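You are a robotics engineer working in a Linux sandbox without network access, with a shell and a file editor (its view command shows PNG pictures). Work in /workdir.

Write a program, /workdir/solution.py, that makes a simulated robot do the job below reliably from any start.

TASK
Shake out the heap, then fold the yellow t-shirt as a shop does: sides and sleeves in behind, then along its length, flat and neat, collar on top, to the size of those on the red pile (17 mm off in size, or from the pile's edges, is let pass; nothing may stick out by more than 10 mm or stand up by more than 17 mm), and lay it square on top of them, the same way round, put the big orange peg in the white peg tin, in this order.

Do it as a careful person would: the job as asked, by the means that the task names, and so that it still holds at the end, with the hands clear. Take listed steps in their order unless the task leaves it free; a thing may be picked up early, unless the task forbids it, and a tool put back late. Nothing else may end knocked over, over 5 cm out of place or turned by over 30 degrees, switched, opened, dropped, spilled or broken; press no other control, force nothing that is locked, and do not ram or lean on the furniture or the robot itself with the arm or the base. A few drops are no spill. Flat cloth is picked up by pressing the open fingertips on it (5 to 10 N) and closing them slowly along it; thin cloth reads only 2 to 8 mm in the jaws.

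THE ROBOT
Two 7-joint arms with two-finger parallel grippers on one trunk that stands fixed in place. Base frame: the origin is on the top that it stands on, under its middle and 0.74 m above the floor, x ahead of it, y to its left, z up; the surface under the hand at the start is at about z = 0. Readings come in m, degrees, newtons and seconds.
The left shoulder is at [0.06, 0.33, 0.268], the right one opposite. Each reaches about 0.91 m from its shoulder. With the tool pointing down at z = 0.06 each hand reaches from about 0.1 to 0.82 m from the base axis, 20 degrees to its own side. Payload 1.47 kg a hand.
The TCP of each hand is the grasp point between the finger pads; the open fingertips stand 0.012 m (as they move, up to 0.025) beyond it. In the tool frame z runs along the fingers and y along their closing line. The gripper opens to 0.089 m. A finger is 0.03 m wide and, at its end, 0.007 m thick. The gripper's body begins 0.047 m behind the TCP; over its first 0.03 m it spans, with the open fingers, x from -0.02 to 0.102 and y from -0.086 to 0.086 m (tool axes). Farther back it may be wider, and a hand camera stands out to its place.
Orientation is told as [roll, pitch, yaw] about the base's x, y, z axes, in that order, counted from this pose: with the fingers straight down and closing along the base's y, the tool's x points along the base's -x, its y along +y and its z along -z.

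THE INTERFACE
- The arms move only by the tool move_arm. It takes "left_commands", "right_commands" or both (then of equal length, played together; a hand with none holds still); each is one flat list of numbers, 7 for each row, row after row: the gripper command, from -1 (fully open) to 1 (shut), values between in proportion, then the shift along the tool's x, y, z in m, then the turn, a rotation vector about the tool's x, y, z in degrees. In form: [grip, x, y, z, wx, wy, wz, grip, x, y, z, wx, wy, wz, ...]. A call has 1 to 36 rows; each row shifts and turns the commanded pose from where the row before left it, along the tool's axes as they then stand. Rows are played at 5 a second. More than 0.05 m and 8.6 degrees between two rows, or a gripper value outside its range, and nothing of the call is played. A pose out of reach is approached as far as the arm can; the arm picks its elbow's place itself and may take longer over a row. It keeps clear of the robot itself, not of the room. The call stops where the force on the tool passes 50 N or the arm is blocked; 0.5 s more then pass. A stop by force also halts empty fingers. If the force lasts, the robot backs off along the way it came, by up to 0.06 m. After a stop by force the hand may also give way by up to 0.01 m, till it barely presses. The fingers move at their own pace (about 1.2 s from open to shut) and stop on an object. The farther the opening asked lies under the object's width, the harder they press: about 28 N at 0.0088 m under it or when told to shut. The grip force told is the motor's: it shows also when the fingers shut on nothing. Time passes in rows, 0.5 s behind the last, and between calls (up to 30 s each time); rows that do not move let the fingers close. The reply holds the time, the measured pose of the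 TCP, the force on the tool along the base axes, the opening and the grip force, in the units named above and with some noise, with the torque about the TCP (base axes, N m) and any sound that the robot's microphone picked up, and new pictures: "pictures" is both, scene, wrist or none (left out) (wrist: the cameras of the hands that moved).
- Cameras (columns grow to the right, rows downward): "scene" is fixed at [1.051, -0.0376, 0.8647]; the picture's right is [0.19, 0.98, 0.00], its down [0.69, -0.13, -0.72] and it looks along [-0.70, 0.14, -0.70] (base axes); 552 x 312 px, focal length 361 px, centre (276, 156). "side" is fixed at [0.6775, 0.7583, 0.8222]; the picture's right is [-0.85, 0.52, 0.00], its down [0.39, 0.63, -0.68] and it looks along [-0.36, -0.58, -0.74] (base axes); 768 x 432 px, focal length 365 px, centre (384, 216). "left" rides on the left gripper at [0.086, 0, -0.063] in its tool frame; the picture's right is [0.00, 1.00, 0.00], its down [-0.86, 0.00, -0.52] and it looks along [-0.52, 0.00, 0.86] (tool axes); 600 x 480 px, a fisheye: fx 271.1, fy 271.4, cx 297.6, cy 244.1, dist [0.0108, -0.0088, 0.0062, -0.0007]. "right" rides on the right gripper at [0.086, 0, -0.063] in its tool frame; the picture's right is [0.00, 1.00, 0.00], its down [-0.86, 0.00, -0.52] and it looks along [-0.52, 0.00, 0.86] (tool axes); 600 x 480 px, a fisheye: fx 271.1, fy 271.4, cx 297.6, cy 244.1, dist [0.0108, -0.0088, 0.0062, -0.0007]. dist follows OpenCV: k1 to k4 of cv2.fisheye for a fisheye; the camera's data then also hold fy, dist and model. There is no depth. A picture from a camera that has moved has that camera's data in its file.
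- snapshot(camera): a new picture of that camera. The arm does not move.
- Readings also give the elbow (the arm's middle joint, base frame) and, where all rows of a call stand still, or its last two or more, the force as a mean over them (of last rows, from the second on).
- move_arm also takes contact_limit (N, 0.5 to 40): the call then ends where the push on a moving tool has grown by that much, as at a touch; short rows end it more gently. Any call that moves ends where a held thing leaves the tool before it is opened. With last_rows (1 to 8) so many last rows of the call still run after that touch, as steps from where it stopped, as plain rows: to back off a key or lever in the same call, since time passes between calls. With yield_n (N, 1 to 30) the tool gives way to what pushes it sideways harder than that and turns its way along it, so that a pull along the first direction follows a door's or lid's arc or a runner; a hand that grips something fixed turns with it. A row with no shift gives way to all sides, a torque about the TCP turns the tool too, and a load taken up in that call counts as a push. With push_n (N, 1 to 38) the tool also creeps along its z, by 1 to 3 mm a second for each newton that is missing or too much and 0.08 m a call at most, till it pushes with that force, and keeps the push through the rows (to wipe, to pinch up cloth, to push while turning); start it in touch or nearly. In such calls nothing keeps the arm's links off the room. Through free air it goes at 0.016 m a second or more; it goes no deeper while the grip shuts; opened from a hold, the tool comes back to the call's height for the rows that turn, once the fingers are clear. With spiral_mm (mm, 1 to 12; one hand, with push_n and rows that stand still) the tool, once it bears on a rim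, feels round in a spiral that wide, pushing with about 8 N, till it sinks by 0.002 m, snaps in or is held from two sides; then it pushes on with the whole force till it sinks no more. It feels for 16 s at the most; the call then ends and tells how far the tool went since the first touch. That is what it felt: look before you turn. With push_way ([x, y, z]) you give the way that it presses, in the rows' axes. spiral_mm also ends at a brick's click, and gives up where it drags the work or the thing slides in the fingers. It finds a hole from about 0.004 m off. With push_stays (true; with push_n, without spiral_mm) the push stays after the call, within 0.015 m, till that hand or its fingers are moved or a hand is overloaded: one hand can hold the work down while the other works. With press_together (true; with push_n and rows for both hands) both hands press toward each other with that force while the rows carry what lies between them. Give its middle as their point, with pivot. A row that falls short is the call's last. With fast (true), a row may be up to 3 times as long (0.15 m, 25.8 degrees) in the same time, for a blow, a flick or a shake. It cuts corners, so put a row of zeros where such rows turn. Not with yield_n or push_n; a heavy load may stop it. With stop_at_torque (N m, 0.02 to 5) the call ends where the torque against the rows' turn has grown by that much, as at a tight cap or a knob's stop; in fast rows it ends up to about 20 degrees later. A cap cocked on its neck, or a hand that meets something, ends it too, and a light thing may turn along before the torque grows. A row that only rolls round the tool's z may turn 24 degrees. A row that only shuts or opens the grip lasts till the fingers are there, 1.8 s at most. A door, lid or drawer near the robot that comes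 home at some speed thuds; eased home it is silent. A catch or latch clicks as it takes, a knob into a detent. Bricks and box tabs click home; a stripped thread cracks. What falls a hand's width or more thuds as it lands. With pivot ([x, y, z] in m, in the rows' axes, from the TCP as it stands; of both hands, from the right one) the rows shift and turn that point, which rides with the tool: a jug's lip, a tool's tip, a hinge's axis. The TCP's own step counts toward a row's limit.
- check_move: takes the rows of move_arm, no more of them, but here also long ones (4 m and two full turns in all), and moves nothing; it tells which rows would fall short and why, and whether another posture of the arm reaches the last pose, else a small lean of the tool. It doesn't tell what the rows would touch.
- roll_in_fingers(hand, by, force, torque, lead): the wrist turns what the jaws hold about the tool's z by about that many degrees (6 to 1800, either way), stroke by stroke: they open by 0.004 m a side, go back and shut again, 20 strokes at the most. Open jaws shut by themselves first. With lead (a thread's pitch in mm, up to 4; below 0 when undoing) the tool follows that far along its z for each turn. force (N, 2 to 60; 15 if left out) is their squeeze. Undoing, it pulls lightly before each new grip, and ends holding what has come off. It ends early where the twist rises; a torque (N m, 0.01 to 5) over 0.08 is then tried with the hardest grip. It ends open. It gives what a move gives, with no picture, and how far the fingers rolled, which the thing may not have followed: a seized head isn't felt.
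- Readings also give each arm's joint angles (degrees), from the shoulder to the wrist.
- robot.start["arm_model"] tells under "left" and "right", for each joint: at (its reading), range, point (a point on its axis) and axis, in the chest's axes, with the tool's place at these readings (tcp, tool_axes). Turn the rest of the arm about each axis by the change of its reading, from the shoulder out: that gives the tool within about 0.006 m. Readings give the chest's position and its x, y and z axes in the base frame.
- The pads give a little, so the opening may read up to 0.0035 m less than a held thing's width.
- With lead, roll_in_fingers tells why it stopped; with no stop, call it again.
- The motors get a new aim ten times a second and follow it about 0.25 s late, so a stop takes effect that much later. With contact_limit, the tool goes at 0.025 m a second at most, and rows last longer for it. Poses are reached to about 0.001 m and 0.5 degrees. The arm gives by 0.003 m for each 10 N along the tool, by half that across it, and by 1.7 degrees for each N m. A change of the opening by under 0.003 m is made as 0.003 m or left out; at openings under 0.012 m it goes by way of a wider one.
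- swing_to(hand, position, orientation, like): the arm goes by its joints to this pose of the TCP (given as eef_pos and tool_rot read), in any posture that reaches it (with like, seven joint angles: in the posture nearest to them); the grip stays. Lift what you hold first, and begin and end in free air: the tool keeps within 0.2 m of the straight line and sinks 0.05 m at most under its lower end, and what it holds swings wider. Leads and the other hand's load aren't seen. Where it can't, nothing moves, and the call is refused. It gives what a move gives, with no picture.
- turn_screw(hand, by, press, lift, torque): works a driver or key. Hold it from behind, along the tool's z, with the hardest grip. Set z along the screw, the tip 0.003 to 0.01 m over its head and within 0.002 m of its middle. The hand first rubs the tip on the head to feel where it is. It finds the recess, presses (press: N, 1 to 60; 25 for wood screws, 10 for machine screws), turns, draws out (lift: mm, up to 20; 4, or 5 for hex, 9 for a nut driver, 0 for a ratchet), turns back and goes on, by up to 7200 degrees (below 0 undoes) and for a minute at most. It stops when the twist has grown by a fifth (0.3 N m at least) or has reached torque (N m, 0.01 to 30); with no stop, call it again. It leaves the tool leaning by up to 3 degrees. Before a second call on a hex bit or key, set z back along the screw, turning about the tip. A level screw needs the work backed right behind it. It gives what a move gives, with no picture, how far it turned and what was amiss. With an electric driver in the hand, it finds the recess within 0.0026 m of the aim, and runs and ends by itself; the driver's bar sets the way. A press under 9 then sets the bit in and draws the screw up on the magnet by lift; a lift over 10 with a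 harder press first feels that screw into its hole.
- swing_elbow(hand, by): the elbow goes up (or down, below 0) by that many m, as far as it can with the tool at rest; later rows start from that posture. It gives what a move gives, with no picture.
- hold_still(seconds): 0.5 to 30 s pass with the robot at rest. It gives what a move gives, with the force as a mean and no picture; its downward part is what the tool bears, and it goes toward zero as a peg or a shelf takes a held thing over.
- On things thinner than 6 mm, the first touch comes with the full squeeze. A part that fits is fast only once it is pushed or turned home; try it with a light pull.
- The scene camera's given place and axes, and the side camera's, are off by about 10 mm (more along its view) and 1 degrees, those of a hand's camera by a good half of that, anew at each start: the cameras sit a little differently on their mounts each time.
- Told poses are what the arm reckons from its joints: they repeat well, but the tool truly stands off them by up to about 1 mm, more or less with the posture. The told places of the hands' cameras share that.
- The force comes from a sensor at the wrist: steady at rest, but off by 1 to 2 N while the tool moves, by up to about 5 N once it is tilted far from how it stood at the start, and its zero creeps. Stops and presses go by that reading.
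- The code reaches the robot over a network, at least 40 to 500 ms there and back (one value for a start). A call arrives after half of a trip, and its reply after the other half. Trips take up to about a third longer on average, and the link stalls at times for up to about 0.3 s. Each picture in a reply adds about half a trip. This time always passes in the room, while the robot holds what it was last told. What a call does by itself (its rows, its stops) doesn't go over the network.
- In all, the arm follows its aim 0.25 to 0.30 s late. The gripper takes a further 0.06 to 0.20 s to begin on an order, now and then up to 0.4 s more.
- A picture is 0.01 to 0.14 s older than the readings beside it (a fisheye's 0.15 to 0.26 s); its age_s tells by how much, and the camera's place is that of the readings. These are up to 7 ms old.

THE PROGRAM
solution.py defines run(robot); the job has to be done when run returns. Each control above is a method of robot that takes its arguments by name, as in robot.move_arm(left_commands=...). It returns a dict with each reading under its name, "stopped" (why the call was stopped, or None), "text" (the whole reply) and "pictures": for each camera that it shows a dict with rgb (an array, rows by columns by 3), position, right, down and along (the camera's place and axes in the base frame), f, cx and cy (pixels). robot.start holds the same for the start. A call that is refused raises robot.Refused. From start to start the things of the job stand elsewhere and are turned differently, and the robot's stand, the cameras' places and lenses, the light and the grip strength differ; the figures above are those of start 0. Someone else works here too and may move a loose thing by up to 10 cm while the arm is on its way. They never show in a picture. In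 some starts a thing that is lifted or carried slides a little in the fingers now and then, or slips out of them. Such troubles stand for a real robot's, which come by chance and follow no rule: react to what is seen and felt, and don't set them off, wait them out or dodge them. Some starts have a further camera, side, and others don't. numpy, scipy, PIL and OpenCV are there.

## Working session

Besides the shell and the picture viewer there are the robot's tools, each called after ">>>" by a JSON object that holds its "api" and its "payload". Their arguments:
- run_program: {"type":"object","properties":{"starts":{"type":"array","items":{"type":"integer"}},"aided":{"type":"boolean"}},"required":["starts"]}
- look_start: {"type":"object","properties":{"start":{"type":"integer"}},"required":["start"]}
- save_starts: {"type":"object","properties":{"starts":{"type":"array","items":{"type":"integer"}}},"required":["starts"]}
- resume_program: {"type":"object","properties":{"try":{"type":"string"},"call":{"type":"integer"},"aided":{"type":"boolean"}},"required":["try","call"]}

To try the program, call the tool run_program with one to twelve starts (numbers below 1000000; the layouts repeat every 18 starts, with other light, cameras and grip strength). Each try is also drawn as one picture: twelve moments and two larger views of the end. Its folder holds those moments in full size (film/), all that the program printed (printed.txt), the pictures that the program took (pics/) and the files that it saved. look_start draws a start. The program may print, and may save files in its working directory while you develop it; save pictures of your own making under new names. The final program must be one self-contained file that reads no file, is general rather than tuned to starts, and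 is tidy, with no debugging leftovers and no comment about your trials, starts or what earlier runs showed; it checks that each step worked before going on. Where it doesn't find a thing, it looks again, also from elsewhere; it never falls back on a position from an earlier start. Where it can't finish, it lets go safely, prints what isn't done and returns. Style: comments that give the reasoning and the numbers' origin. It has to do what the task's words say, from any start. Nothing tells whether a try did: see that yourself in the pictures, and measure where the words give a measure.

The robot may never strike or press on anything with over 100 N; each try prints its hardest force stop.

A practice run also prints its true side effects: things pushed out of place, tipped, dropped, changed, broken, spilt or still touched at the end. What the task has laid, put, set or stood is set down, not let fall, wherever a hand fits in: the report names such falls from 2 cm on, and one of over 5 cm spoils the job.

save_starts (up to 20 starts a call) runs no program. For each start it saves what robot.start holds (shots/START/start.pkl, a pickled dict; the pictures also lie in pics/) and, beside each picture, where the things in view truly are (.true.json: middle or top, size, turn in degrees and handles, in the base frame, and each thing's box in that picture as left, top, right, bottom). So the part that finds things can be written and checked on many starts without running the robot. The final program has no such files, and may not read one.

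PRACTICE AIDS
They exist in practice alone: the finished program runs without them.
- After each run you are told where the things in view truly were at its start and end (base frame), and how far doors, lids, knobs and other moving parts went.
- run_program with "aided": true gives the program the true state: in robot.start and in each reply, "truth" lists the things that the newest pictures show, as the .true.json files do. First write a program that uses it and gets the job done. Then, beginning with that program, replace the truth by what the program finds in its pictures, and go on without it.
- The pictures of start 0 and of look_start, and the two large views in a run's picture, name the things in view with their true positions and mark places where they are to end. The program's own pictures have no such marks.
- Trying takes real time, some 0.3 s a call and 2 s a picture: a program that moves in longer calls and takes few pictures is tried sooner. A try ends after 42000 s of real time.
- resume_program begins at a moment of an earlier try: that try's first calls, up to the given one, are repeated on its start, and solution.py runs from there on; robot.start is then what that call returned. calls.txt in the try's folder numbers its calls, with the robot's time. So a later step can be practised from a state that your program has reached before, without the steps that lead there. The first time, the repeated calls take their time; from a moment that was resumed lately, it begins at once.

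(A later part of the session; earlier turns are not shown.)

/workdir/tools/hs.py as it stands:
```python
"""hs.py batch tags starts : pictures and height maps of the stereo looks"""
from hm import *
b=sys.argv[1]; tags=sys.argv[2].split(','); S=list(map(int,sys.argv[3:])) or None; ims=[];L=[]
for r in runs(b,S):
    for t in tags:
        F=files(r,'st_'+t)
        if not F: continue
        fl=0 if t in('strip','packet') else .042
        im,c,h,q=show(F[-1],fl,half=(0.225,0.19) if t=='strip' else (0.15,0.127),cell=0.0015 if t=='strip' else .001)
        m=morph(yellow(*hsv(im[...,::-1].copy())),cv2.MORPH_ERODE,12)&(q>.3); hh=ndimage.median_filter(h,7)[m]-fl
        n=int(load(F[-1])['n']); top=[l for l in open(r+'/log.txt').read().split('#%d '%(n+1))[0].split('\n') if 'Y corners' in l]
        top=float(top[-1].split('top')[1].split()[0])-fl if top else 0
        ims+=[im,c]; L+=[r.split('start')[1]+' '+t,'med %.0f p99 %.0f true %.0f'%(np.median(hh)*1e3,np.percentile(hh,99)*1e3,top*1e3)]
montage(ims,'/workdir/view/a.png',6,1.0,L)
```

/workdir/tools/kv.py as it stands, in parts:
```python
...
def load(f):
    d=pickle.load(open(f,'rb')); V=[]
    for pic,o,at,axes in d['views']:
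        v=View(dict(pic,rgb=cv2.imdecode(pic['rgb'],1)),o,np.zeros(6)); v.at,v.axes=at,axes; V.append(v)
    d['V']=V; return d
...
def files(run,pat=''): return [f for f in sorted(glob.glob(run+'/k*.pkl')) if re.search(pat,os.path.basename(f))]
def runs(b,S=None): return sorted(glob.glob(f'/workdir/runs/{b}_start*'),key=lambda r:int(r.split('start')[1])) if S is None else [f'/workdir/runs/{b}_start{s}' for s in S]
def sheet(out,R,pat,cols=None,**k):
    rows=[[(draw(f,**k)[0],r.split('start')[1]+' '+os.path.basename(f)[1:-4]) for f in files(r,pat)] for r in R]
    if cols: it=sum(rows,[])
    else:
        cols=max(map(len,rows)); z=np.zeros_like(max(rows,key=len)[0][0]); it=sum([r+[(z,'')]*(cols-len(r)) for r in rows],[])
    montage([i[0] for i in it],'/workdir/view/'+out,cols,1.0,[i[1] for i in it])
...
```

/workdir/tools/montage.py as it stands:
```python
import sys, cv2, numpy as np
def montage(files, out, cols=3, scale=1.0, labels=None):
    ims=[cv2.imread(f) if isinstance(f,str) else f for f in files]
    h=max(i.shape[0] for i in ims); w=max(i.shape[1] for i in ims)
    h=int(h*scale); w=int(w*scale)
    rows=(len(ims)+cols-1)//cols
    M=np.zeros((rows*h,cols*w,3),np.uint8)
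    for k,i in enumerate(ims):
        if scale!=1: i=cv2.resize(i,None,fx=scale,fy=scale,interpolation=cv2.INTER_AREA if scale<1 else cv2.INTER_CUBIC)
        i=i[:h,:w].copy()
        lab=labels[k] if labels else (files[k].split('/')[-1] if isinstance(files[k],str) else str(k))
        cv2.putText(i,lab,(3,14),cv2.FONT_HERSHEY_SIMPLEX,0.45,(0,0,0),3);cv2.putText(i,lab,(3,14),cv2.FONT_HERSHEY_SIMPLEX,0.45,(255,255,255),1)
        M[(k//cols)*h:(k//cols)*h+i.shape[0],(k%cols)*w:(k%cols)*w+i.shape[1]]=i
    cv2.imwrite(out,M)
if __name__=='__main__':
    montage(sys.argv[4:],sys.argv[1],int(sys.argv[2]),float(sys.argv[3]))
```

View /workdir/view/a.png

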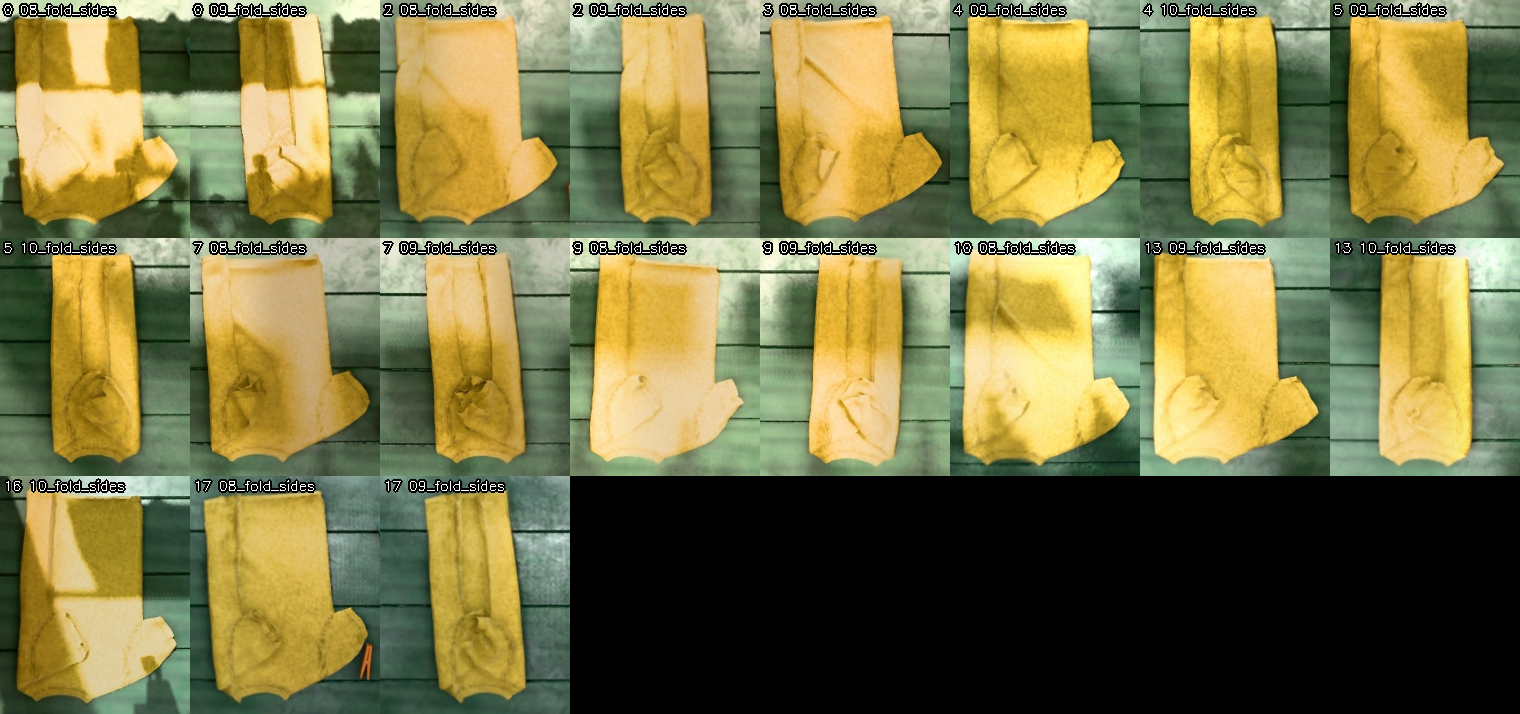

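```bash
cd /workdir; for s in 5 13; do echo == $s; grep -v "Y corners" runs/020_start$s/log.txt | grep -B14 -m1 Traceback | cut -c1-200; done; echo == 5 after; grep -v "Y corners" runs/020_start5/log.txt | grep -A14 "let_go" | tail -22 | cut -c1-200 | grep -v "^  File\|^    [a-z~]"; echo == 9;  grep -v "Y corners" runs/020_start9/log.txt | grep -A2 "rest/stack" | cut -c1-200; echo == 16;  grep -v "Y corners" runs/020_start16/log.txt | grep -B12 -m1 Trying | cut -c1-200
```

```text
== 5
#88 move_ rest/stack t=247.9 (+3.0) real 195 
      l [0.548 0.107 0.283] yaw 90 lean [-0.  0.] F [0.1, -0.2, -0.6] o 0.0076 q [6, 12, 21, 90, -4, 79, 118]
      r [ 0.55  -0.02   0.282] yaw -89 lean [-0. -0.] F [0.1, 0.0, -1.6] o 0.0049 q [9, 24, 32, 76, -13, 84, 128]
#89 move_ rest/stack t=250.9 (+3.0) real 129 
      l [0.457 0.456 0.282] yaw 86 lean [-0.  0.] F [0.0, 0.0, -0.3] o 0.0076 q [-15, -12, -3, 117, -1, 75, 69]
      r [0.449 0.33  0.282] yaw -84 lean [12. 19.] F [0.2, -0.2, -0.5] o 0.0049 q [47, 49, 30, 44, -26, 69, 152]
#90 move_ rest/stack t=254.0 (+3.1) real 122 
      l [0.282 0.465 0.083] yaw 86 lean [ 0. -0.] F [0.2, 0.2, -0.4] o 0.0076 q [-23, -32, -10, 167, -7, 45, 60]
      r [0.274 0.343 0.083] yaw -83 lean [0. 1.] F [0.3, -0.4, -0.3] o 0.0049 q [60, 61, 29, 48, -26, 75, 165]
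#91 move_ rest/stack t=257.0 (+3.0) real 114 stopped in row 8 (right hand): the arm was blocked (arm near the robot's body); the commanded pose is now the measured one
      l [0.215 0.47  0.06 ] yaw 86 lean [-0. -0.] F [0.3, 0.3, 0.0] o 0.0343 q [-32, -45, -14, 178, -14, 47, 53]
      r [0.206 0.347 0.061] yaw -83 lean [0. 0.] F [-0.9, -0.2, 0.5] o 0.0351 q [62, 59, 32, 57, -28, 70, 173]
      > stops so far: 1
      > stopped in row 8 (right hand): the arm was blocked (arm near the robot's body); the commanded pose is now the measured one
Traceback (most recent call last):
== 13
#90 move_ rest/stack t=245.5 (+3.1) real 177 
      l [ 0.554 -0.042  0.288] yaw 89 lean [-0.  0.] F [0.2, 0.2, -0.7] o 0.0044 q [37, 32, 0, 59, 0, 89, 126]
      r [ 0.553 -0.17   0.289] yaw -89 lean [-0. -0.] F [0.0, 0.1, -0.9] o 0.0072 q [18, 8, 0, 93, 0, 79, 107]
#91 move_ rest/stack t=249.0 (+3.5) real 183 
      l [0.442 0.255 0.289] yaw 79 lean [-0. -0.] F [-0.1, -0.1, -0.6] o 0.0044 q [23, -18, -10, 120, -3, 77, 93]
      r [0.419 0.131 0.288] yaw -84 lean [-0. -0.] F [0.3, 0.3, -0.6] o 0.0072 q [41, 23, 14, 74, -6, 84, 140]
#92 move_ rest/stack t=252.2 (+3.2) real 138 
      l [0.264 0.291 0.083] yaw 79 lean [-0. -0.] F [0.2, 0.0, -0.2] o 0.0044 q [17, -49, -8, 176, -8, 53, 95]
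      r [0.24  0.166 0.083] yaw -85 lean [-0. -0.] F [0.7, 0.7, -0.2] o 0.0072 q [53, 20, 18, 113, -8, 48, 160]
#93 move_ rest/stack t=255.3 (+3.1) real 129 stopped in row 9 (left hand): the arm was blocked (arm near the robot's body); the commanded pose is now the measured one
      l [0.194 0.305 0.063] yaw 79 lean [-9.  2.] F [0.0, 0.2, 0.2] o 0.0352 q [29, -63, -26, 181, -24, 71, 107]
      r [0.169 0.181 0.065] yaw -84 lean [-0.  0.] F [-0.7, 0.4, 0.5] o 0.0352 q [59, 21, 20, 115, -10, 45, 169]
      > stops so far: 1
      > stopped in row 9 (left hand): the arm was blocked (arm near the robot's body); the commanded pose is now the measured one
Traceback (most recent call last):
== 5 after
#92 move_ _run_code/let_go t=258.9 (+1.9) real 39 
      l [0.215 0.47  0.18 ] yaw 86 lean [ 0. -0.] F [0.1, 0.7, -0.3] o 0.0343 q [-30, -58, -10, 163, -9, 75, 53]
      > stops so far: 1
#93 move_ _run_code/let_go t=260.7 (+1.8) real 31 
      r [0.207 0.346 0.179] yaw -83 lean [1. 2.] F [-0.2, -0.2, -0.7] o 0.0351 q [63, 51, 32, 50, -25, 81, 170]
      > stops so far: 1
#94 move_ views_of/alone t=263.4 (+2.7) real 8 stopped in row 5 (left hand): the force on the tool passed its limit at 60 N (the readings are from after the stop) (hand on the other arm); the commande
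      l [0.33  0.375 0.245] yaw 85 lean [ 1. -3.] F [1.2, 2.7, 1.6] o 0.0875 q [54, -65, -43, 142, -35, 91, 114]
      > stops so far: 2, the hardest at 60 N
      > stopped in row 5 (left hand): the force on the tool passed its limit at 60 N (the readings are from after the stop) (hand on the other arm); the commanded pose is now the measured one
Traceback (most recent call last):
== 9
#88 move_ rest/stack t=222.2 (+3.1) real 159 
      l [0.545 0.152 0.277] yaw 91 lean [-0.  0.] F [-0.3, 0.0, -0.1] o 0.0052 q [6, 8, 15, 95, -3, 77, 113]
      r [0.546 0.004 0.276] yaw -89 lean [ 0. -0.] F [-0.2, 0.5, -0.3] o 0.0065 q [1, 30, 48, 74, -23, 86, 137]
#89 move_ rest/stack t=224.9 (+2.7) real 107 
      l [0.408 0.502 0.28 ] yaw 103 lean [-0.  0.] F [0.0, -0.3, -0.3] o 0.0052 q [-14, -18, -10, 122, -4, 75, 80]
      r [0.44  0.357 0.275] yaw -77 lean [12. 22.] F [-0.5, 0.3, -1.3] o 0.0065 q [44, 54, 45, 42, -40, 68, 150]
#90 move_ rest/stack t=227.4 (+2.5) real 118 
      l [0.242 0.462 0.082] yaw 103 lean [ 0. -0.] F [0.3, -0.2, -0.2] o 0.0052 q [-24, -44, -15, 174, -14, 50, 77]
      r [0.279 0.318 0.082] yaw -77 lean [0. 0.] F [0.2, 0.1, 0.4] o 0.0065 q [48, 59, 44, 60, -39, 74, 165]
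#91 move_ rest/stack t=230.5 (+3.1) real 121 
      l [0.162 0.442 0.131] yaw 104 lean [0. 0.] F [0.0, 0.1, 0.1] o 0.0351 q [-21, -84, -25, 176, -25, 87, 81]
      r [0.198 0.298 0.13 ] yaw -77 lean [0. 0.] F [0.2, 0.1, -0.3] o 0.0343 q [47, 48, 49, 74, -36, 74, 173]
== 16
#35 move_ search/views_of t=95.1 (+3.3) real 19 
      l [0.4   0.068 0.259] yaw 90 lean [-0.  0.] F [0.0, 0.1, -0.1] o 0.0889 q [12, -10, 24, 118, 4, 72, 124]
      r [ 0.4  -0.15  0.26] yaw -90 lean [-0. -0.] F [-0.2, 0.1, 0.1] o 0.0889 q [12, -18, 14, 126, 4, 72, 114]
   KEEP 4 ['spread'] (array([ 0.382, -0.042]), np.float64(0.1033))
#36 move_ lay_by_hem/take t=98.4 (+3.3) real 9 
      l [0.304 0.171 0.102] yaw -2 lean [0. 0.] F [-0.1, 0.3, 0.3] o 0.0359 q [28, -27, 6, 161, 4, 46, 29]
      r [0.529 0.014 0.103] yaw -40 lean [-0. -0.] F [-0.4, 0.0, 0.0] o 0.0359 q [20, 28, 20, 97, -11, 56, 84]
#37 move_ lay_by_hem/take t=100.2 (+1.8) real 22 stopped in row 6 (left hand): the force on the tool passed its limit at 50 N (the readings are from after the stop); the commanded pose is now the meas
      l [0.28  0.199 0.02 ] yaw -27 lean [-0.  0.] F [0.2, 0.1, 0.8] o 0.0359 q [31, -18, 0, 171, -1, 27, 4]
      r [0.563 0.056 0.018] yaw -26 lean [-0. -0.] F [-0.6, 0.0, 0.2] o 0.0359 q [24, 46, 18, 83, -17, 54, 73]
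      > stops so far: 1, the hardest at 50 N
      > stopped in row 6 (left hand): the force on the tool passed its limit at 50 N (the readings are from after the stop); the commanded pose is now the measured one
Trying again, since stopped in row 6 (left hand): the force on the tool passed its limit at 50 N (the readings are from after the stop); the commanded pose is now the measured one.
```

```bash
cd /workdir; for s in 17 4 7; do echo == $s; grep -v "Y corners" runs/020_start$s/log.txt | sed -n '/rest\/pat/,/find_peg/p' | grep -A1 "push\|PACKET" | grep -v "^--\|^#" | cut -c1-150 | tail -n +2 | head -34; done
```

```text
== 17
   PACKET [0.367 0.353] collar az 3.8  0.194 x 0.223 out 0.005
      l [0.381 0.238 0.168] yaw -2 lean [-1. 22.] F [0.4, 0.9, 0.8] o 0.0888 q [18, -15, 11, 139, -18, 68, 34]
      l [0.369 0.217 0.086] yaw -87 lean [-1. 15.] F [0.0, 0.6, 0.9] o 0.0888 q [27, -10, 1, 148, -16, 51, -48]
      l [ 0.369  0.217 -0.005] yaw -87 lean [-1. 15.] F [0.1, 0.6, 0.5] o 0.0888 q [26, 6, 0, 150, -24, 34, -39]
      l [ 0.365  0.421 -0.005] yaw -71 lean [-5. 14.] F [0.5, 0.0, 1.0] o 0.0888 q [7, 2, -17, 156, -32, 28, -53]
      l [0.349 0.514 0.115] yaw -60 lean [-7. 13.] F [0.4, 1.0, 0.8] o 0.0888 q [2, -17, -25, 149, -28, 52, -64]
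   PACKET [0.278 0.622] collar az 36.6  0.197 x 0.224 out 0.006
      l [0.226 0.526 0.164] yaw 161 lean [ 7. 18.] F [0.2, 0.6, 1.3] o 0.0888 q [-46, -66, 3, 175, -6, 54, 121]
      l [0.153 0.525 0.085] yaw 217 lean [9. 4.] F [0.1, 0.2, 1.0] o 0.0888 q [-79, -58, 10, 181, 21, 52, 132]
      l [ 0.154  0.524 -0.004] yaw 217 lean [ 6. -3.] F [-0.5, 0.4, 1.4] o 0.0888 q [-75, -19, 11, 178, 28, 23, 127]
      l [0.176 0.541 0.116] yaw 217 lean [12.  9.] F [0.3, 0.6, 0.9] o 0.0888 q [-76, -62, 11, 179, 23, 52, 135]
   PACKET [0.295 0.642] collar az 40.1  0.195 x 0.222 out 0.005
      l [0.207 0.734 0.085] yaw 130 lean [ 10. -11.] F [0.1, 0.6, 1.1] o 0.0888 q [-34, 13, -44, 125, 25, 58, 37]
      l [ 0.208  0.734 -0.004] yaw 130 lean [ 10. -11.] F [-0.1, 0.2, 0.7] o 0.0888 q [-39, 26, -37, 127, 38, 48, 26]
      l [0.222 0.718 0.115] yaw 128 lean [  9. -12.] F [0.0, 0.0, 1.5] o 0.0888 q [-30, 6, -45, 126, 19, 60, 42]
   PACKET [0.305 0.631] collar az 40.8  0.196 x 0.223 out 0.005
      l [0.418 0.723 0.085] yaw 41 lean [-11. -10.] F [-0.1, 0.1, 1.0] o 0.0888 q [-32, 33, -18, 92, 8, 72, -12]
      l [ 0.417  0.722 -0.004] yaw 41 lean [-11. -10.] F [-0.5, 0.1, 1.0] o 0.0888 q [-33, 41, -16, 95, 10, 61, -13]
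      l [0.399 0.708 0.116] yaw 41 lean [-11. -10.] F [0.5, 0.6, 0.8] o 0.0888 q [-32, 26, -19, 96, 6, 74, -12]
   PACKET [0.296 0.62 ] collar az 42.7  0.196 x 0.222 out 0.005
      l [0.355 0.52  0.167] yaw 17 lean [-5. 20.] F [-0.1, 0.2, 1.1] o 0.0888 q [-11, -23, -8, 148, -29, 57, 14]
      l [0.383 0.516 0.085] yaw -47 lean [-10.  11.] F [0.3, 0.5, 0.7] o 0.0888 q [-2, -3, -20, 142, -20, 49, -55]
      l [ 0.382  0.515 -0.005] yaw -47 lean [-10.  11.] F [-0.1, 0.5, 1.1] o 0.0888 q [-3, 11, -20, 144, -20, 32, -52]
      l [0.366 0.53  0.115] yaw -49 lean [-10.  11.] F [0.0, 0.5, 1.0] o 0.0888 q [-4, -10, -20, 142, -22, 53, -59]
   PACKET [0.283 0.623] collar az -41.8  0.215 x 0.202 out 0.008
      l [0.356 0.73  0.084] yaw 48 lean [-10. -11.] F [0.4, 0.5, 0.4] o 0.0888 q [-38, 26, -17, 101, 7, 68, -10]
      l [ 0.356  0.73  -0.004] yaw 48 lean [-10. -11.] F [-0.2, 0.6, 0.7] o 0.0888 q [-39, 35, -16, 104, 9, 57, -11]
      l [0.34  0.715 0.116] yaw 50 lean [-10. -11.] F [-0.3, 0.6, 1.1] o 0.0888 q [-36, 20, -19, 105, 5, 70, -8]
== 4
   PACKET [0.378 0.253] collar az -9.6  0.220 x 0.236 out 0.015
      l [0.377 0.141 0.168] yaw -9 lean [ 1. 22.] F [-0.1, -0.1, 0.1] o 0.0887 q [35, -6, 6, 129, -17, 71, 40]
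      l [0.347 0.121 0.085] yaw -100 lean [ 2. 15.] F [-0.2, -0.1, 0.0] o 0.0887 q [40, -4, 4, 142, -16, 52, -46]
      l [ 0.349  0.12  -0.004] yaw -100 lean [ 2. 15.] F [-0.1, 0.2, 0.1] o 0.0887 q [39, 10, 3, 144, -22, 36, -38]
      l [ 0.339  0.326 -0.005] yaw -100 lean [ 3. 15.] F [0.1, -0.6, -0.2] o 0.0887 q [20, -6, -14, 166, -44, 24, -54]
      l [0.328 0.403 0.116] yaw -101 lean [ 3. 15.] F [0.2, 0.3, 0.2] o 0.0887 q [18, -40, -24, 165, -37, 55, -79]
   PACKET [0.378 0.525] collar az -15.1  0.219 x 0.234 out 0.015
      l [0.457 0.462 0.162] yaw 30 lean [-8. 15.] F [0.0, -0.4, -0.3] o 0.0887 q [-11, -2, 1, 127, -18, 62, 30]
      l [0.513 0.483 0.085] yaw -15 lean [-15.   4.] F [-0.1, -0.4, -0.1] o 0.0887 q [-16, 21, 1, 109, -9, 64, -26]
      l [ 0.514  0.484 -0.005] yaw -15 lean [-14.   4.] F [0.2, -0.4, -0.1] o 0.0887 q [-16, 30, 1, 112, -10, 52, -24]
      l [0.441 0.503 0.116] yaw -15 lean [-15.   4.] F [0.0, -0.5, -0.1] o 0.0887 q [-18, 7, -1, 123, -10, 63, -29]
   PACKET [0.314 0.551] collar az -17.8  0.220 x 0.233 out 0.016
      l [0.343 0.677 0.085] yaw 72 lean [ -5. -14.] F [0.3, -0.2, 0.5] o 0.0887 q [-17, 21, -40, 115, 19, 65, 6]
      l [0.344 0.675 0.085] yaw 72 lean [ -5. -14.] F [0.3, -0.5, 0.4] o 0.0887 q [-32, 17, -23, 115, 12, 64, 10]
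      l [ 0.344  0.674 -0.004] yaw 72 lean [ -5. -14.] F [0.0, -0.2, 0.8] o 0.0887 q [-34, 28, -20, 118, 18, 52, 6]
      l [0.332 0.646 0.115] yaw 76 lean [ -4. -14.] F [0.4, -0.6, 0.1] o 0.0887 q [-29, 8, -24, 121, 10, 65, 17]
   PACKET [0.3   0.523] collar az -25.2  0.209 x 0.238 out 0.019
      l [0.282 0.422 0.168] yaw -17 lean [ 4. 22.] F [0.1, 0.1, 0.0] o 0.0887 q [10, -57, -10, 168, -32, 71, -1]
      l [0.236 0.404 0.085] yaw -115 lean [-0. 11.] F [0.0, 0.3, 0.3] o 0.0887 q [26, -74, -43, 177, -52, 81, -89]
      l [0.235 0.404 0.085] yaw -115 lean [-0. 11.] F [0.3, -0.8, 0.0] o 0.0887 q [-2, -62, -11, 181, -24, 62, -111]
      l [ 0.236  0.404 -0.003] yaw -115 lean [-8.  8.] F [-0.4, 0.3, 1.9] o 0.0887 q [-5, -23, -15, 179, -30, 32, -107]
      l [0.236 0.403 0.097] yaw -115 lean [ 2. 12.] F [0.1, 0.1, 0.1] o 0.0887 q [1, -68, -12, 181, -25, 66, -109]
   PACKET [0.3   0.523] collar az -25.5  0.208 x 0.237 out 0.019
      l [0.276 0.418 0.168] yaw -17 lean [ 4. 22.] F [0.1, 0.3, -0.1] o 0.0887 q [12, -59, -11, 168, -33, 73, 0]
      l [0.235 0.404 0.085] yaw -116 lean [-0. 11.] F [0.4, 0.2, 0.4] o 0.0887 q [27, -75, -44, 177, -53, 82, -88]
      l [0.235 0.404 0.085] yaw -115 lean [-0. 11.] F [0.0, 0.1, 0.0] o 0.0887 q [26, -75, -43, 178, -53, 82, -89]
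      l [ 0.236  0.404 -0.004] yaw -116 lean [-8.  7.] F [0.4, -2.1, 4.0] o 0.0891 q [40, -45, -72, 174, -68, 58, -83]
      l [0.25  0.421 0.114] yaw -113 lean [ 6. 14.] F [0.3, 0.3, -0.1] o 0.0887 q [22, -81, -36, 178, -52, 83, -90]
   PACKET [0.311 0.54 ] collar az -27.4  0.208 x 0.239 out 0.020
      l [0.364 0.656 0.086] yaw 63 lean [ -7. -13.] F [0.2, 0.1, 0.4] o 0.0887 q [-15, 20, -37, 115, 16, 65, 2]
      l [0.364 0.656 0.086] yaw 63 lean [ -7. -13.] F [0.3, -0.3, 0.3] o 0.0887 q [-34, 17, -16, 115, 8, 64, 8]
      l [ 0.364  0.655 -0.005] yaw 63 lean [ -7. -13.] F [0.0, -0.2, 0.6] o 0.0887 q [-38, 27, -11, 118, 11, 51, 6]
      l [0.353 0.638 0.116] yaw 64 lean [ -6. -14.] F [-0.2, -0.1, 0.1] o 0.0887 q [-36, 10, -14, 118, 7, 66, 11]
== 7
   PACKET [0.375 0.251] collar az 1.4  0.191 x 0.224 out 0.002
      l [0.384 0.138 0.165] yaw -8 lean [-0. 22.] F [0.3, 0.5, 0.6] o 0.0888 q [35, -3, 6, 127, -17, 72, 41]
      l [0.371 0.12  0.085] yaw -89 lean [-0. 15.] F [0.6, 0.0, 0.4] o 0.0888 q [36, 1, 5, 136, -14, 54, -39]
      l [ 0.37   0.119 -0.005] yaw -89 lean [-0. 15.] F [0.5, 0.3, 0.5] o 0.0888 q [36, 14, 4, 139, -20, 39, -33]
      l [ 0.332  0.327 -0.005] yaw -84 lean [-2. 15.] F [0.6, -0.4, 0.5] o 0.0888 q [18, -5, -11, 164, -34, 28, -46]
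      l [0.309 0.404 0.115] yaw -81 lean [-2. 14.] F [0.4, 0.5, 0.2] o 0.0888 q [15, -38, -20, 164, -32, 59, -64]
   PACKET [0.306 0.525] collar az 11.7  0.192 x 0.225 out 0.002
      l [0.447 0.556 0.085] yaw 12 lean [-15.  -3.] F [0.4, 0.5, 0.4] o 0.0888 q [-14, 17, -15, 115, 0, 63, -17]
      l [ 0.448  0.554 -0.005] yaw 12 lean [-15.  -3.] F [0.4, 0.3, 0.6] o 0.0888 q [-15, 27, -14, 118, 2, 51, -18]
      l [0.427 0.551 0.116] yaw 12 lean [-15.  -3.] F [0.4, 0.3, 0.3] o 0.0888 q [-14, 11, -16, 118, -2, 66, -17]
   PACKET [0.296 0.522] collar az 12.8  0.192 x 0.223 out 0.001
```

```bash
cd /workdir/tools; python3 -c "
from kv import *
sheet('a.png',runs('020'),'spread',cols=9,cell=0.0036,half=(0.29,0.31),edge=True)"; cd ..;  grep -v "Y corners" runs/020_start4/log.txt | grep -A2 "take_shoulders\|fold_length" | cut -c1-170;  for s in 0 2 5 7 9 13 17; do grep -v "Y corners" runs/020_start$s/log.txt | grep -A2 "take_shoulders" | tail -2 | cut -c1-170; done
```

```text
#76 move_ take_shoulders/take t=209.7 (+2.4) real 8 
      l [0.185 0.074 0.062] yaw 91 lean [ 3. -0.] F [0.0, -0.1, -0.1] o 0.0416 q [25, -31, 47, 164, 31, 40, 134]
      r [ 0.183 -0.055  0.061] yaw -88 lean [ 2. -0.] F [0.3, 0.1, 0.0] o 0.0424 q [27, -24, 45, 162, 24, 38, 138]
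#77 move_ take_shoulders/take t=212.0 (+2.3) real 79 
      l [0.202 0.074 0.008] yaw 91 lean [ 6. -0.] F [-0.3, -0.1, 0.1] o 0.0036 q [12, -15, 60, 167, 22, 20, 142]
      r [ 0.2   -0.054  0.008] yaw -89 lean [6. 0.] F [0.3, 0.3, 0.9] o 0.0044 q [14, -10, 56, 164, 8, 19, 150]
#78 move_ rest/fold_length t=215.7 (+3.7) real 135 
      l [0.494 0.08  0.132] yaw 91 lean [-8. -0.] F [0.1, -0.6, -0.3] o 0.0032 q [0, 19, 31, 107, -6, 64, 124]
      r [ 0.499 -0.047  0.134] yaw -89 lean [-8. -0.] F [0.1, 0.6, 0.2] o 0.0036 q [7, 22, 27, 102, -6, 66, 125]
#79 move_ rest/fold_length t=219.2 (+3.5) real 85 
      l [0.631 0.083 0.095] yaw 91 lean [-15.  -0.] F [0.3, -0.7, -0.2] o 0.0352 q [9, 54, 25, 55, -13, 87, 119]
      r [ 0.638 -0.044  0.095] yaw -88 lean [-12.   1.] F [0.4, -0.1, 0.3] o 0.0344 q [15, 56, 20, 52, -10, 84, 118]
--
   KEEP 12 ['fold_length'] (array([0.515, 0.016]), np.float64(0.0392))
   PACKET [0.519 0.014] collar az 1.5  0.189 x 0.222 out 0.003
#81 move_ stereo/alone t=225.0 (+2.9) real 9 
      l [0.201 0.055 0.008] yaw 93 lean [7. 1.] F [-0.6, -0.3, 0.7] o 0.0033 q [16, -9, 53, 164, 2, 20, 160]
      r [ 0.193 -0.074  0.008] yaw -87 lean [7. 1.] F [0.8, 1.4, -0.2] o 0.0029 q [33, -12, 36, 169, 2, 18, 153]
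      l [0.201 0.108 0.01 ] yaw 91 lean [9. 0.] F [0.6, 0.1, 0.8] o 0.0033 q [32, -19, 38, 174, 11, 18, 150]
      r [ 0.192 -0.02   0.009] yaw -89 lean [9. 0.] F [-0.1, 0.1, -0.1] o 0.002 q [-12, -20, 92, 158, 31, 22, 141]
      l [0.194 0.058 0.009] yaw 91 lean [9. 0.] F [0.1, 0.2, 0.1] o 0.0024 q [19, -11, 53, 166, 1, 18, 162]
      r [ 0.197 -0.071  0.009] yaw -88 lean [9. 0.] F [0.3, -0.2, 0.6] o 0.0035 q [20, -14, 53, 168, 9, 17, 152]
      l [0.206 0.092 0.009] yaw 95 lean [7. 1.] F [0.3, -0.1, 0.4] o 0.0036 q [30, -14, 37, 170, 5, 19, 156]
      r [ 0.213 -0.036  0.009] yaw -86 lean [7. 0.] F [-0.4, 0.2, -0.1] o 0.004 q [1, -6, 66, 161, -2, 19, 155]
      l [0.203 0.068 0.007] yaw 88 lean [ 4. -0.] F [0.1, -0.4, -0.1] o 0.0029 q [3, -16, 70, 164, 30, 22, 131]
      r [ 0.203 -0.061  0.007] yaw -93 lean [ 5. -0.] F [-0.3, 0.6, 0.6] o 0.0029 q [3, -13, 68, 164, 22, 21, 143]
      l [ 0.19  -0.087  0.009] yaw 84 lean [7. 0.] F [0.4, 0.0, -0.7] o 0.0029 q [65, 14, 10, 137, -18, 29, 174]
      r [ 0.195 -0.217  0.009] yaw -90 lean [-3. -8.] F [0.0, 0.2, 0.4] o 0.0025 q [63, -32, -29, 179, -30, 41, 153]
      l [0.205 0.152 0.009] yaw 95 lean [6. 1.] F [0.2, -0.1, 1.8] o 0.0024 q [36, -25, 29, 179, 16, 23, 142]
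      r [0.212 0.024 0.007] yaw -85 lean [7. 0.] F [0.1, 0.3, 1.5] o 0.0057 q [46, 7, 21, 149, -23, 23, 173]
```

View /workdir/view/a.png

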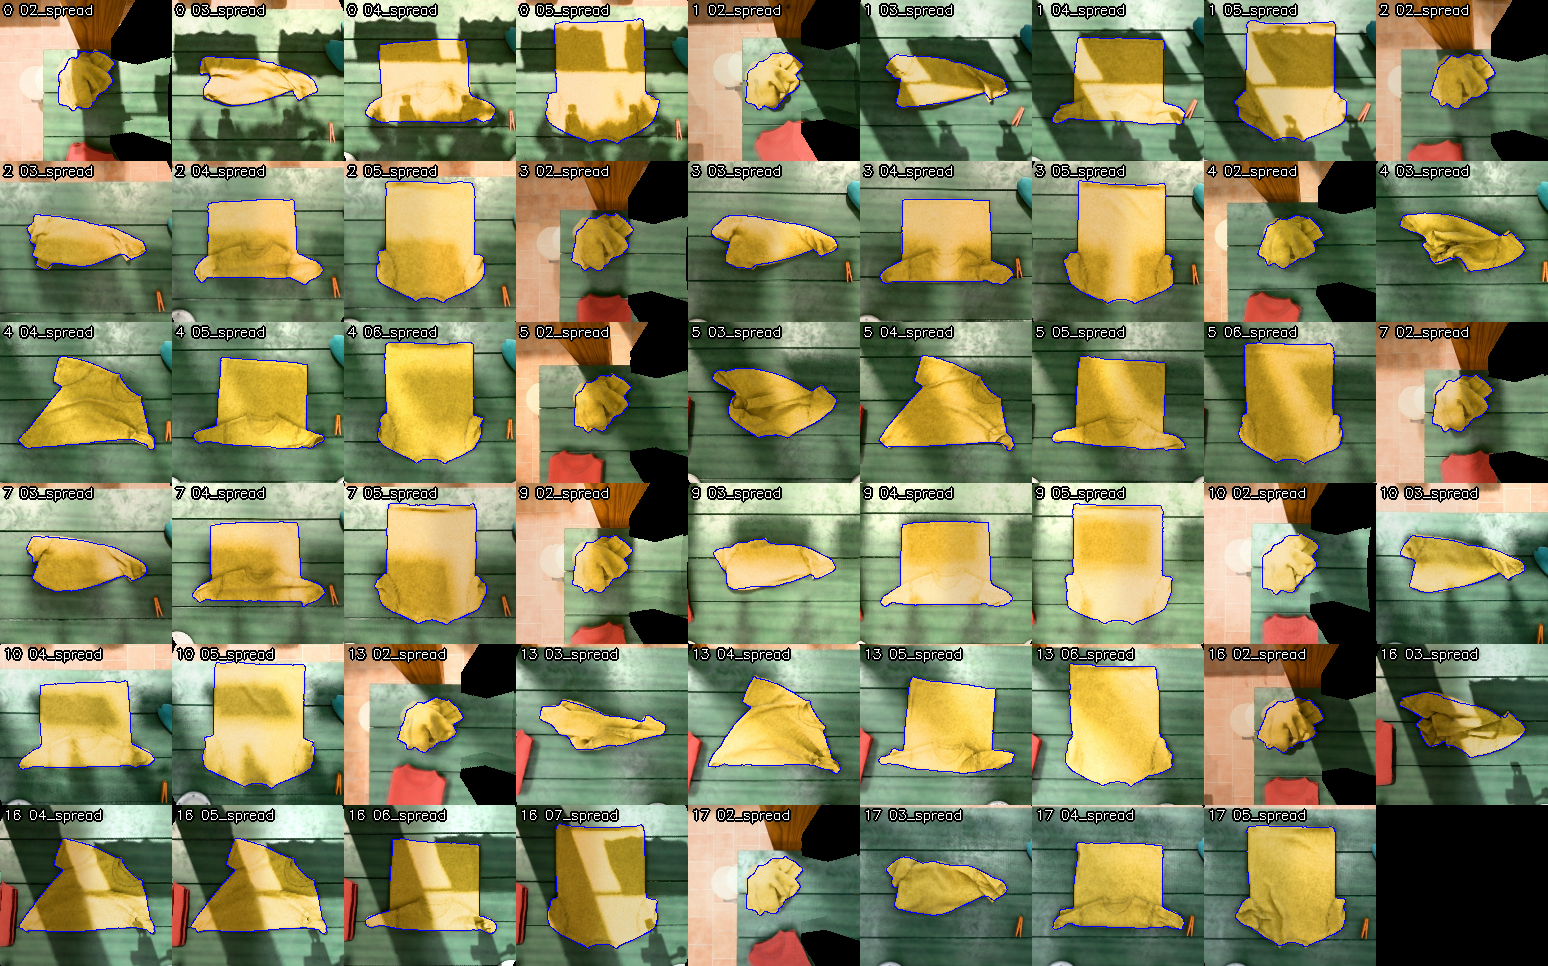

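```bash
cd /workdir; for s in 13 17 10 0 4 7; do echo == $s; grep -v "Y corners" runs/020_start$s/log.txt | grep -A2 "fold_side/take" | grep -v "^--" | grep -v "0\.1[0-9]*\] yaw" | grep -v "^#" | cut -c1-140; done; cd tools; python3 hs.py 020 strip,packet 0 2 4 5 7 9 13 17 && python3 - <<'E'
import cv2; im=cv2.imread('/workdir/view/a.png'); print(im.shape); cv2.imwrite('/workdir/view/a.png',cv2.resize(im,None,fx=.85,fy=.85,interpolation=cv2.INTER_AREA))
E
```

```text
== 13
      l [0.286 0.067 0.006] yaw 1 lean [ 0. -7.] F [0.4, 0.1, -0.6] o 0.0032 q [10, 0, 39, 159, 16, 17, 35]
      r [ 0.552 -0.005  0.007] yaw 1 lean [-0. -7.] F [-0.1, 0.0, -0.3] o 0.0029 q [30, 40, 7, 93, -12, 52, 42]
      l [ 0.547 -0.284  0.007] yaw 1 lean [12. -9.] F [0.7, 0.4, -0.6] o 0.0021 q [46, 74, 19, 38, -27, 56, 63]
      r [ 0.267 -0.375  0.007] yaw 1 lean [-0.  7.] F [0.2, 0.2, -0.2] o 0.0025 q [0, -26, -25, 179, -9, 28, -15]
== 17
      l [0.266 0.313 0.007] yaw 5 lean [-2. -7.] F [0.0, 0.1, 0.5] o 0.0027 q [18, -28, -29, 180, -14, 28, 10]
      r [0.548 0.249 0.006] yaw 5 lean [9. 4.] F [-0.2, 0.4, 0.7] o 0.0033 q [40, 74, 34, 39, -41, 65, 59]
      l [ 0.568 -0.026  0.007] yaw 5 lean [-0.  7.] F [0.0, 0.4, 0.9] o 0.0024 q [41, 46, -6, 82, -2, 56, 43]
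      r [ 0.309 -0.116  0.007] yaw 5 lean [-1.  7.] F [-0.7, 0.4, 0.7] o 0.0024 q [7, -3, 33, 161, 22, 19, 15]
== 10
      l [0.24  0.326 0.007] yaw 0 lean [-6. -7.] F [-0.2, -0.1, -0.1] o 0.0023 q [20, -32, -38, 179, -24, 37, 8]
      r [0.506 0.252 0.006] yaw -0 lean [6. 1.] F [-0.1, -0.1, 0.1] o 0.002 q [52, 69, 4, 43, -9, 64, 57]
      l [ 0.5   -0.029  0.006] yaw -1 lean [-0.  7.] F [0.0, -0.1, 0.0] o 0.0023 q [50, 37, -10, 99, 2, 49, 40]
      r [ 0.23  -0.11   0.007] yaw -0 lean [-0.  7.] F [0.1, 0.1, 0.1] o 0.0023 q [48, -12, 6, 172, 20, 16, 35]
== 0
      l [0.269 0.213 0.007] yaw 4 lean [ 0. -7.] F [-0.3, 0.2, 0.1] o 0.0024 q [27, -20, 2, 178, 19, 20, 14]
      r [0.547 0.144 0.007] yaw 4 lean [ 0. -7.] F [0.5, 0.7, -0.1] o 0.0035 q [38, 63, 16, 53, -20, 71, 50]
      l [ 0.555 -0.137  0.005] yaw 4 lean [-0.  7.] F [-0.3, 0.4, 0.5] o 0.0024 q [40, 64, 10, 50, -14, 72, 54]
      r [ 0.296 -0.222  0.007] yaw 4 lean [-0.  7.] F [0.7, 0.5, -0.2] o 0.0024 q [35, -15, -16, 173, 8, 20, 9]
== 4
      l [0.287 0.231 0.007] yaw 1 lean [-0. -7.] F [0.0, -0.1, 0.1] o 0.0029 q [28, -18, -8, 176, 11, 20, 11]
      r [0.554 0.154 0.007] yaw 1 lean [ 1. -6.] F [0.2, -0.2, 0.0] o 0.0025 q [37, 67, 21, 48, -25, 73, 54]
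      l [ 0.552 -0.123  0.007] yaw 1 lean [-0.  7.] F [0.0, -0.3, -0.6] o 0.0025 q [42, 59, 4, 59, -9, 67, 50]
      r [ 0.293 -0.195  0.006] yaw 1 lean [-0.  7.] F [0.2, 0.0, 0.2] o 0.0032 q [23, -13, 7, 171, 24, 20, 6]
== 7
      l [0.301 0.235 0.006] yaw 4 lean [ 0. -7.] F [0.1, 0.2, 0.7] o 0.0032 q [27, -15, -9, 173, 13, 20, 10]
      r [0.552 0.195 0.006] yaw 4 lean [ 5. -2.] F [-0.2, 0.1, 0.4] o 0.0013 q [40, 69, 22, 45, -28, 68, 54]
      l [ 0.561 -0.095  0.006] yaw 4 lean [-1.  7.] F [0.2, -0.1, 0.1] o 0.0021 q [39, 56, 6, 65, -10, 65, 51]
      r [ 0.301 -0.195  0.006] yaw 4 lean [-0.  7.] F [-0.1, -0.2, 0.0] o 0.0023 q [17, -11, 12, 170, 25, 20, 3]
(1800, 1524, 3)
```

View /workdir/view/a.png

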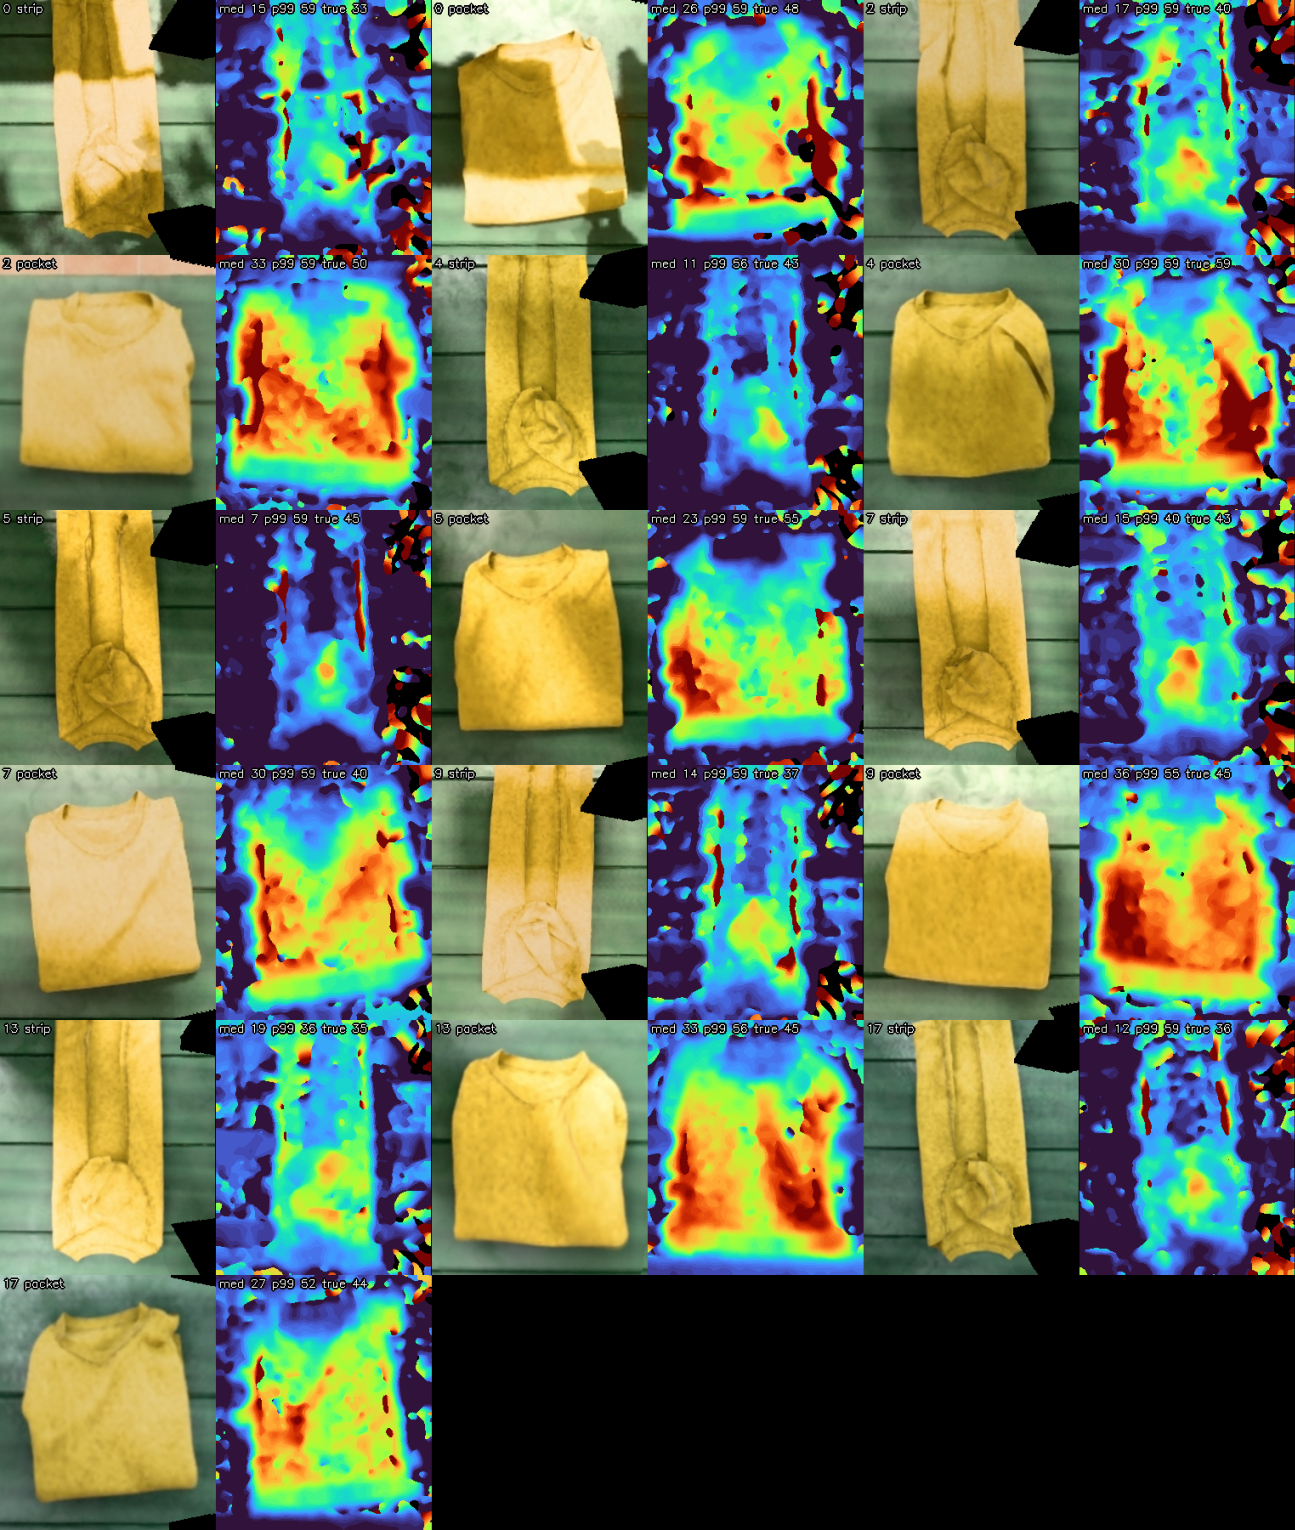

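```bash
cd /workdir; for s in 1 9; do echo == $s; grep -v "Y corners" runs/020_start$s/log.txt | sed -n '/take_peg/,$p' | grep -v "^  File\|^    [a-z~]" | tail -22 | cut -c1-200; done; grep -l "left the tool" runs/0*/log.txt; cd tools; python3 -c "
from kv import *
ims=[]
for r in runs('020',[4,16,0,13]):
    f=files(r,'peg')[-1]; d=load(f); print(f)
    for k in range(len(d['V'])): ims.append(cv2.resize(d['V'][k].picture['rgb'][...,::-1],(375,300)))
montage(ims,'/workdir/view/a.png',4,1.0,['']*len(ims))
"; ls ../runs/020_start4/pics | tail -3; tail -12 ../runs/020_start4/log.txt | cut -c1-150
```

```text
== 1
#64 move_ put_peg_away/take_peg t=195.2 (+3.6) real 14 
      r [ 0.295 -0.26   0.11 ] yaw -13 lean [-0.  0.] F [-0.1, 0.1, 0.2] o 0.0443 q [28, -41, -12, 167, -10, 54, 37]
   KEEP 9 ['find_peg'] (array([ 0.295, -0.262]), np.float64(0.0011))
#65 move_ put_peg_away/take_peg t=197.0 (+1.8) real 5 
      r [ 0.296 -0.265  0.036] yaw -21 lean [-0. -0.] F [-0.2, 0.1, 0.2] o 0.0446 q [25, -26, -12, 173, -10, 33, 43]
#66 move_ put_peg_away/take_peg t=199.2 (+2.2) real 6 
      r [ 0.297 -0.264  0.002] yaw -21 lean [0. 0.] F [0.3, -0.4, 0.3] o 0.0443 q [25, -16, -13, 174, -10, 21, 43]
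#67 move_ put_peg_away/take_peg t=201.8 (+2.6) real 10 
      r [ 0.298 -0.264  0.124] yaw -21 lean [-0. -0.] F [0.7, 0.1, 0.5] o 0.0155 q [26, -42, -10, 166, -8, 57, 44]
#68 move_ search/views_of t=203.3 (+1.5) real 11 stopped in row 4 (right hand): the held thing left the tool; the commanded pose is now the measured one
      r [ 0.322 -0.296  0.168] yaw -44 lean [-0. -7.] F [0.3, -0.3, -0.2] o 0.0076 q [17, -39, -3, 156, -10, 65, 63]
      > heard: thud
      > stopped in row 4 (right hand): the held thing left the tool; the commanded pose is now the measured one
Traceback (most recent call last):
<run_path>.Setback: stopped in row 4 (right hand): the held thing left the tool; the commanded pose is now the measured one
== 9
#112 move_ put_peg_away/take_peg t=269.1 (+3.0) real 10 
      r [ 0.306 -0.409  0.11 ] yaw -12 lean [-0. -0.] F [0.1, 0.1, 0.3] o 0.0447 q [13, -42, -33, 164, -26, 56, 15]
   KEEP 19 ['find_peg'] (array([ 0.305, -0.407]), np.float64(0.0007))
#113 move_ put_peg_away/take_peg t=270.4 (+1.3) real 3 
      r [ 0.307 -0.407  0.035] yaw -8 lean [-0.  0.] F [-0.4, 0.8, 0.3] o 0.0447 q [16, -27, -42, 169, -31, 36, 12]
#114 move_ put_peg_away/take_peg t=272.2 (+1.8) real 6 
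      r [ 0.307 -0.406  0.003] yaw -8 lean [0. 0.] F [0.3, 0.2, -0.1] o 0.0447 q [20, -16, -45, 170, -30, 24, 10]
#115 move_ put_peg_away/take_peg t=274.4 (+2.2) real 10 
      r [ 0.306 -0.407  0.124] yaw -8 lean [ 0. -0.] F [0.4, -0.1, 0.0] o 0.0151 q [15, -45, -33, 163, -26, 60, 12]
#116 move_ search/views_of t=275.7 (+1.3) real 7 stopped in row 5 (right hand): the held thing left the tool; the commanded pose is now the measured one
      r [ 0.329 -0.446  0.172] yaw -38 lean [ 0. -8.] F [0.1, 0.0, 0.0] o 0.0081 q [7, -40, -22, 155, -25, 64, 38]
      > heard: thud
      > stopped in row 5 (right hand): the held thing left the tool; the commanded pose is now the measured one
Traceback (most recent call last):
<run_path>.Setback: stopped in row 5 (right hand): the held thing left the tool; the commanded pose is now the measured one
runs/018_start0/log.txt
runs/018_start4/log.txt
runs/019_start8/log.txt
runs/020_start1/log.txt
runs/020_start9/log.txt
/workdir/runs/020_start4/k30_find_peg.pkl
/workdir/runs/020_start16/k21_find_peg.pkl
/workdir/runs/020_start0/k28_put_peg_away.pkl
/workdir/runs/020_start13/k17_put_peg_away.pkl
223_right.png
225_right.json
225_right.png
      r [ 0.45  -0.264  0.22 ] yaw -90 lean [ -0. -30.] F [0.3, 0.0, 0.1] o 0.0883 q [-4, -6, 30, 122, -25, 78, 124]
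      Y corners [[0.345, 0.395, 0.024], [0.428, 0.589, 0.024], [0.21, 0.646, 0.053], [0.188, 0.465, 0.053]] own [[0.389, 0.547, 0.049], [0.316, 0.399,
Traceback (most recent call last):
  File "solution.py", line 1166, in run
    try: main(robot)
         ~~~~^^^^^^^
  File "solution.py", line 1214, in main
    j.put_peg_away(); print('peg ok', file=sys.stderr)
    ~~~~~~~~~~~~~~^^
  File "solution.py", line 1110, in put_peg_away
    raise Setback("the peg is not in the tin")
<run_path>.Setback: the peg is not in the tin
```

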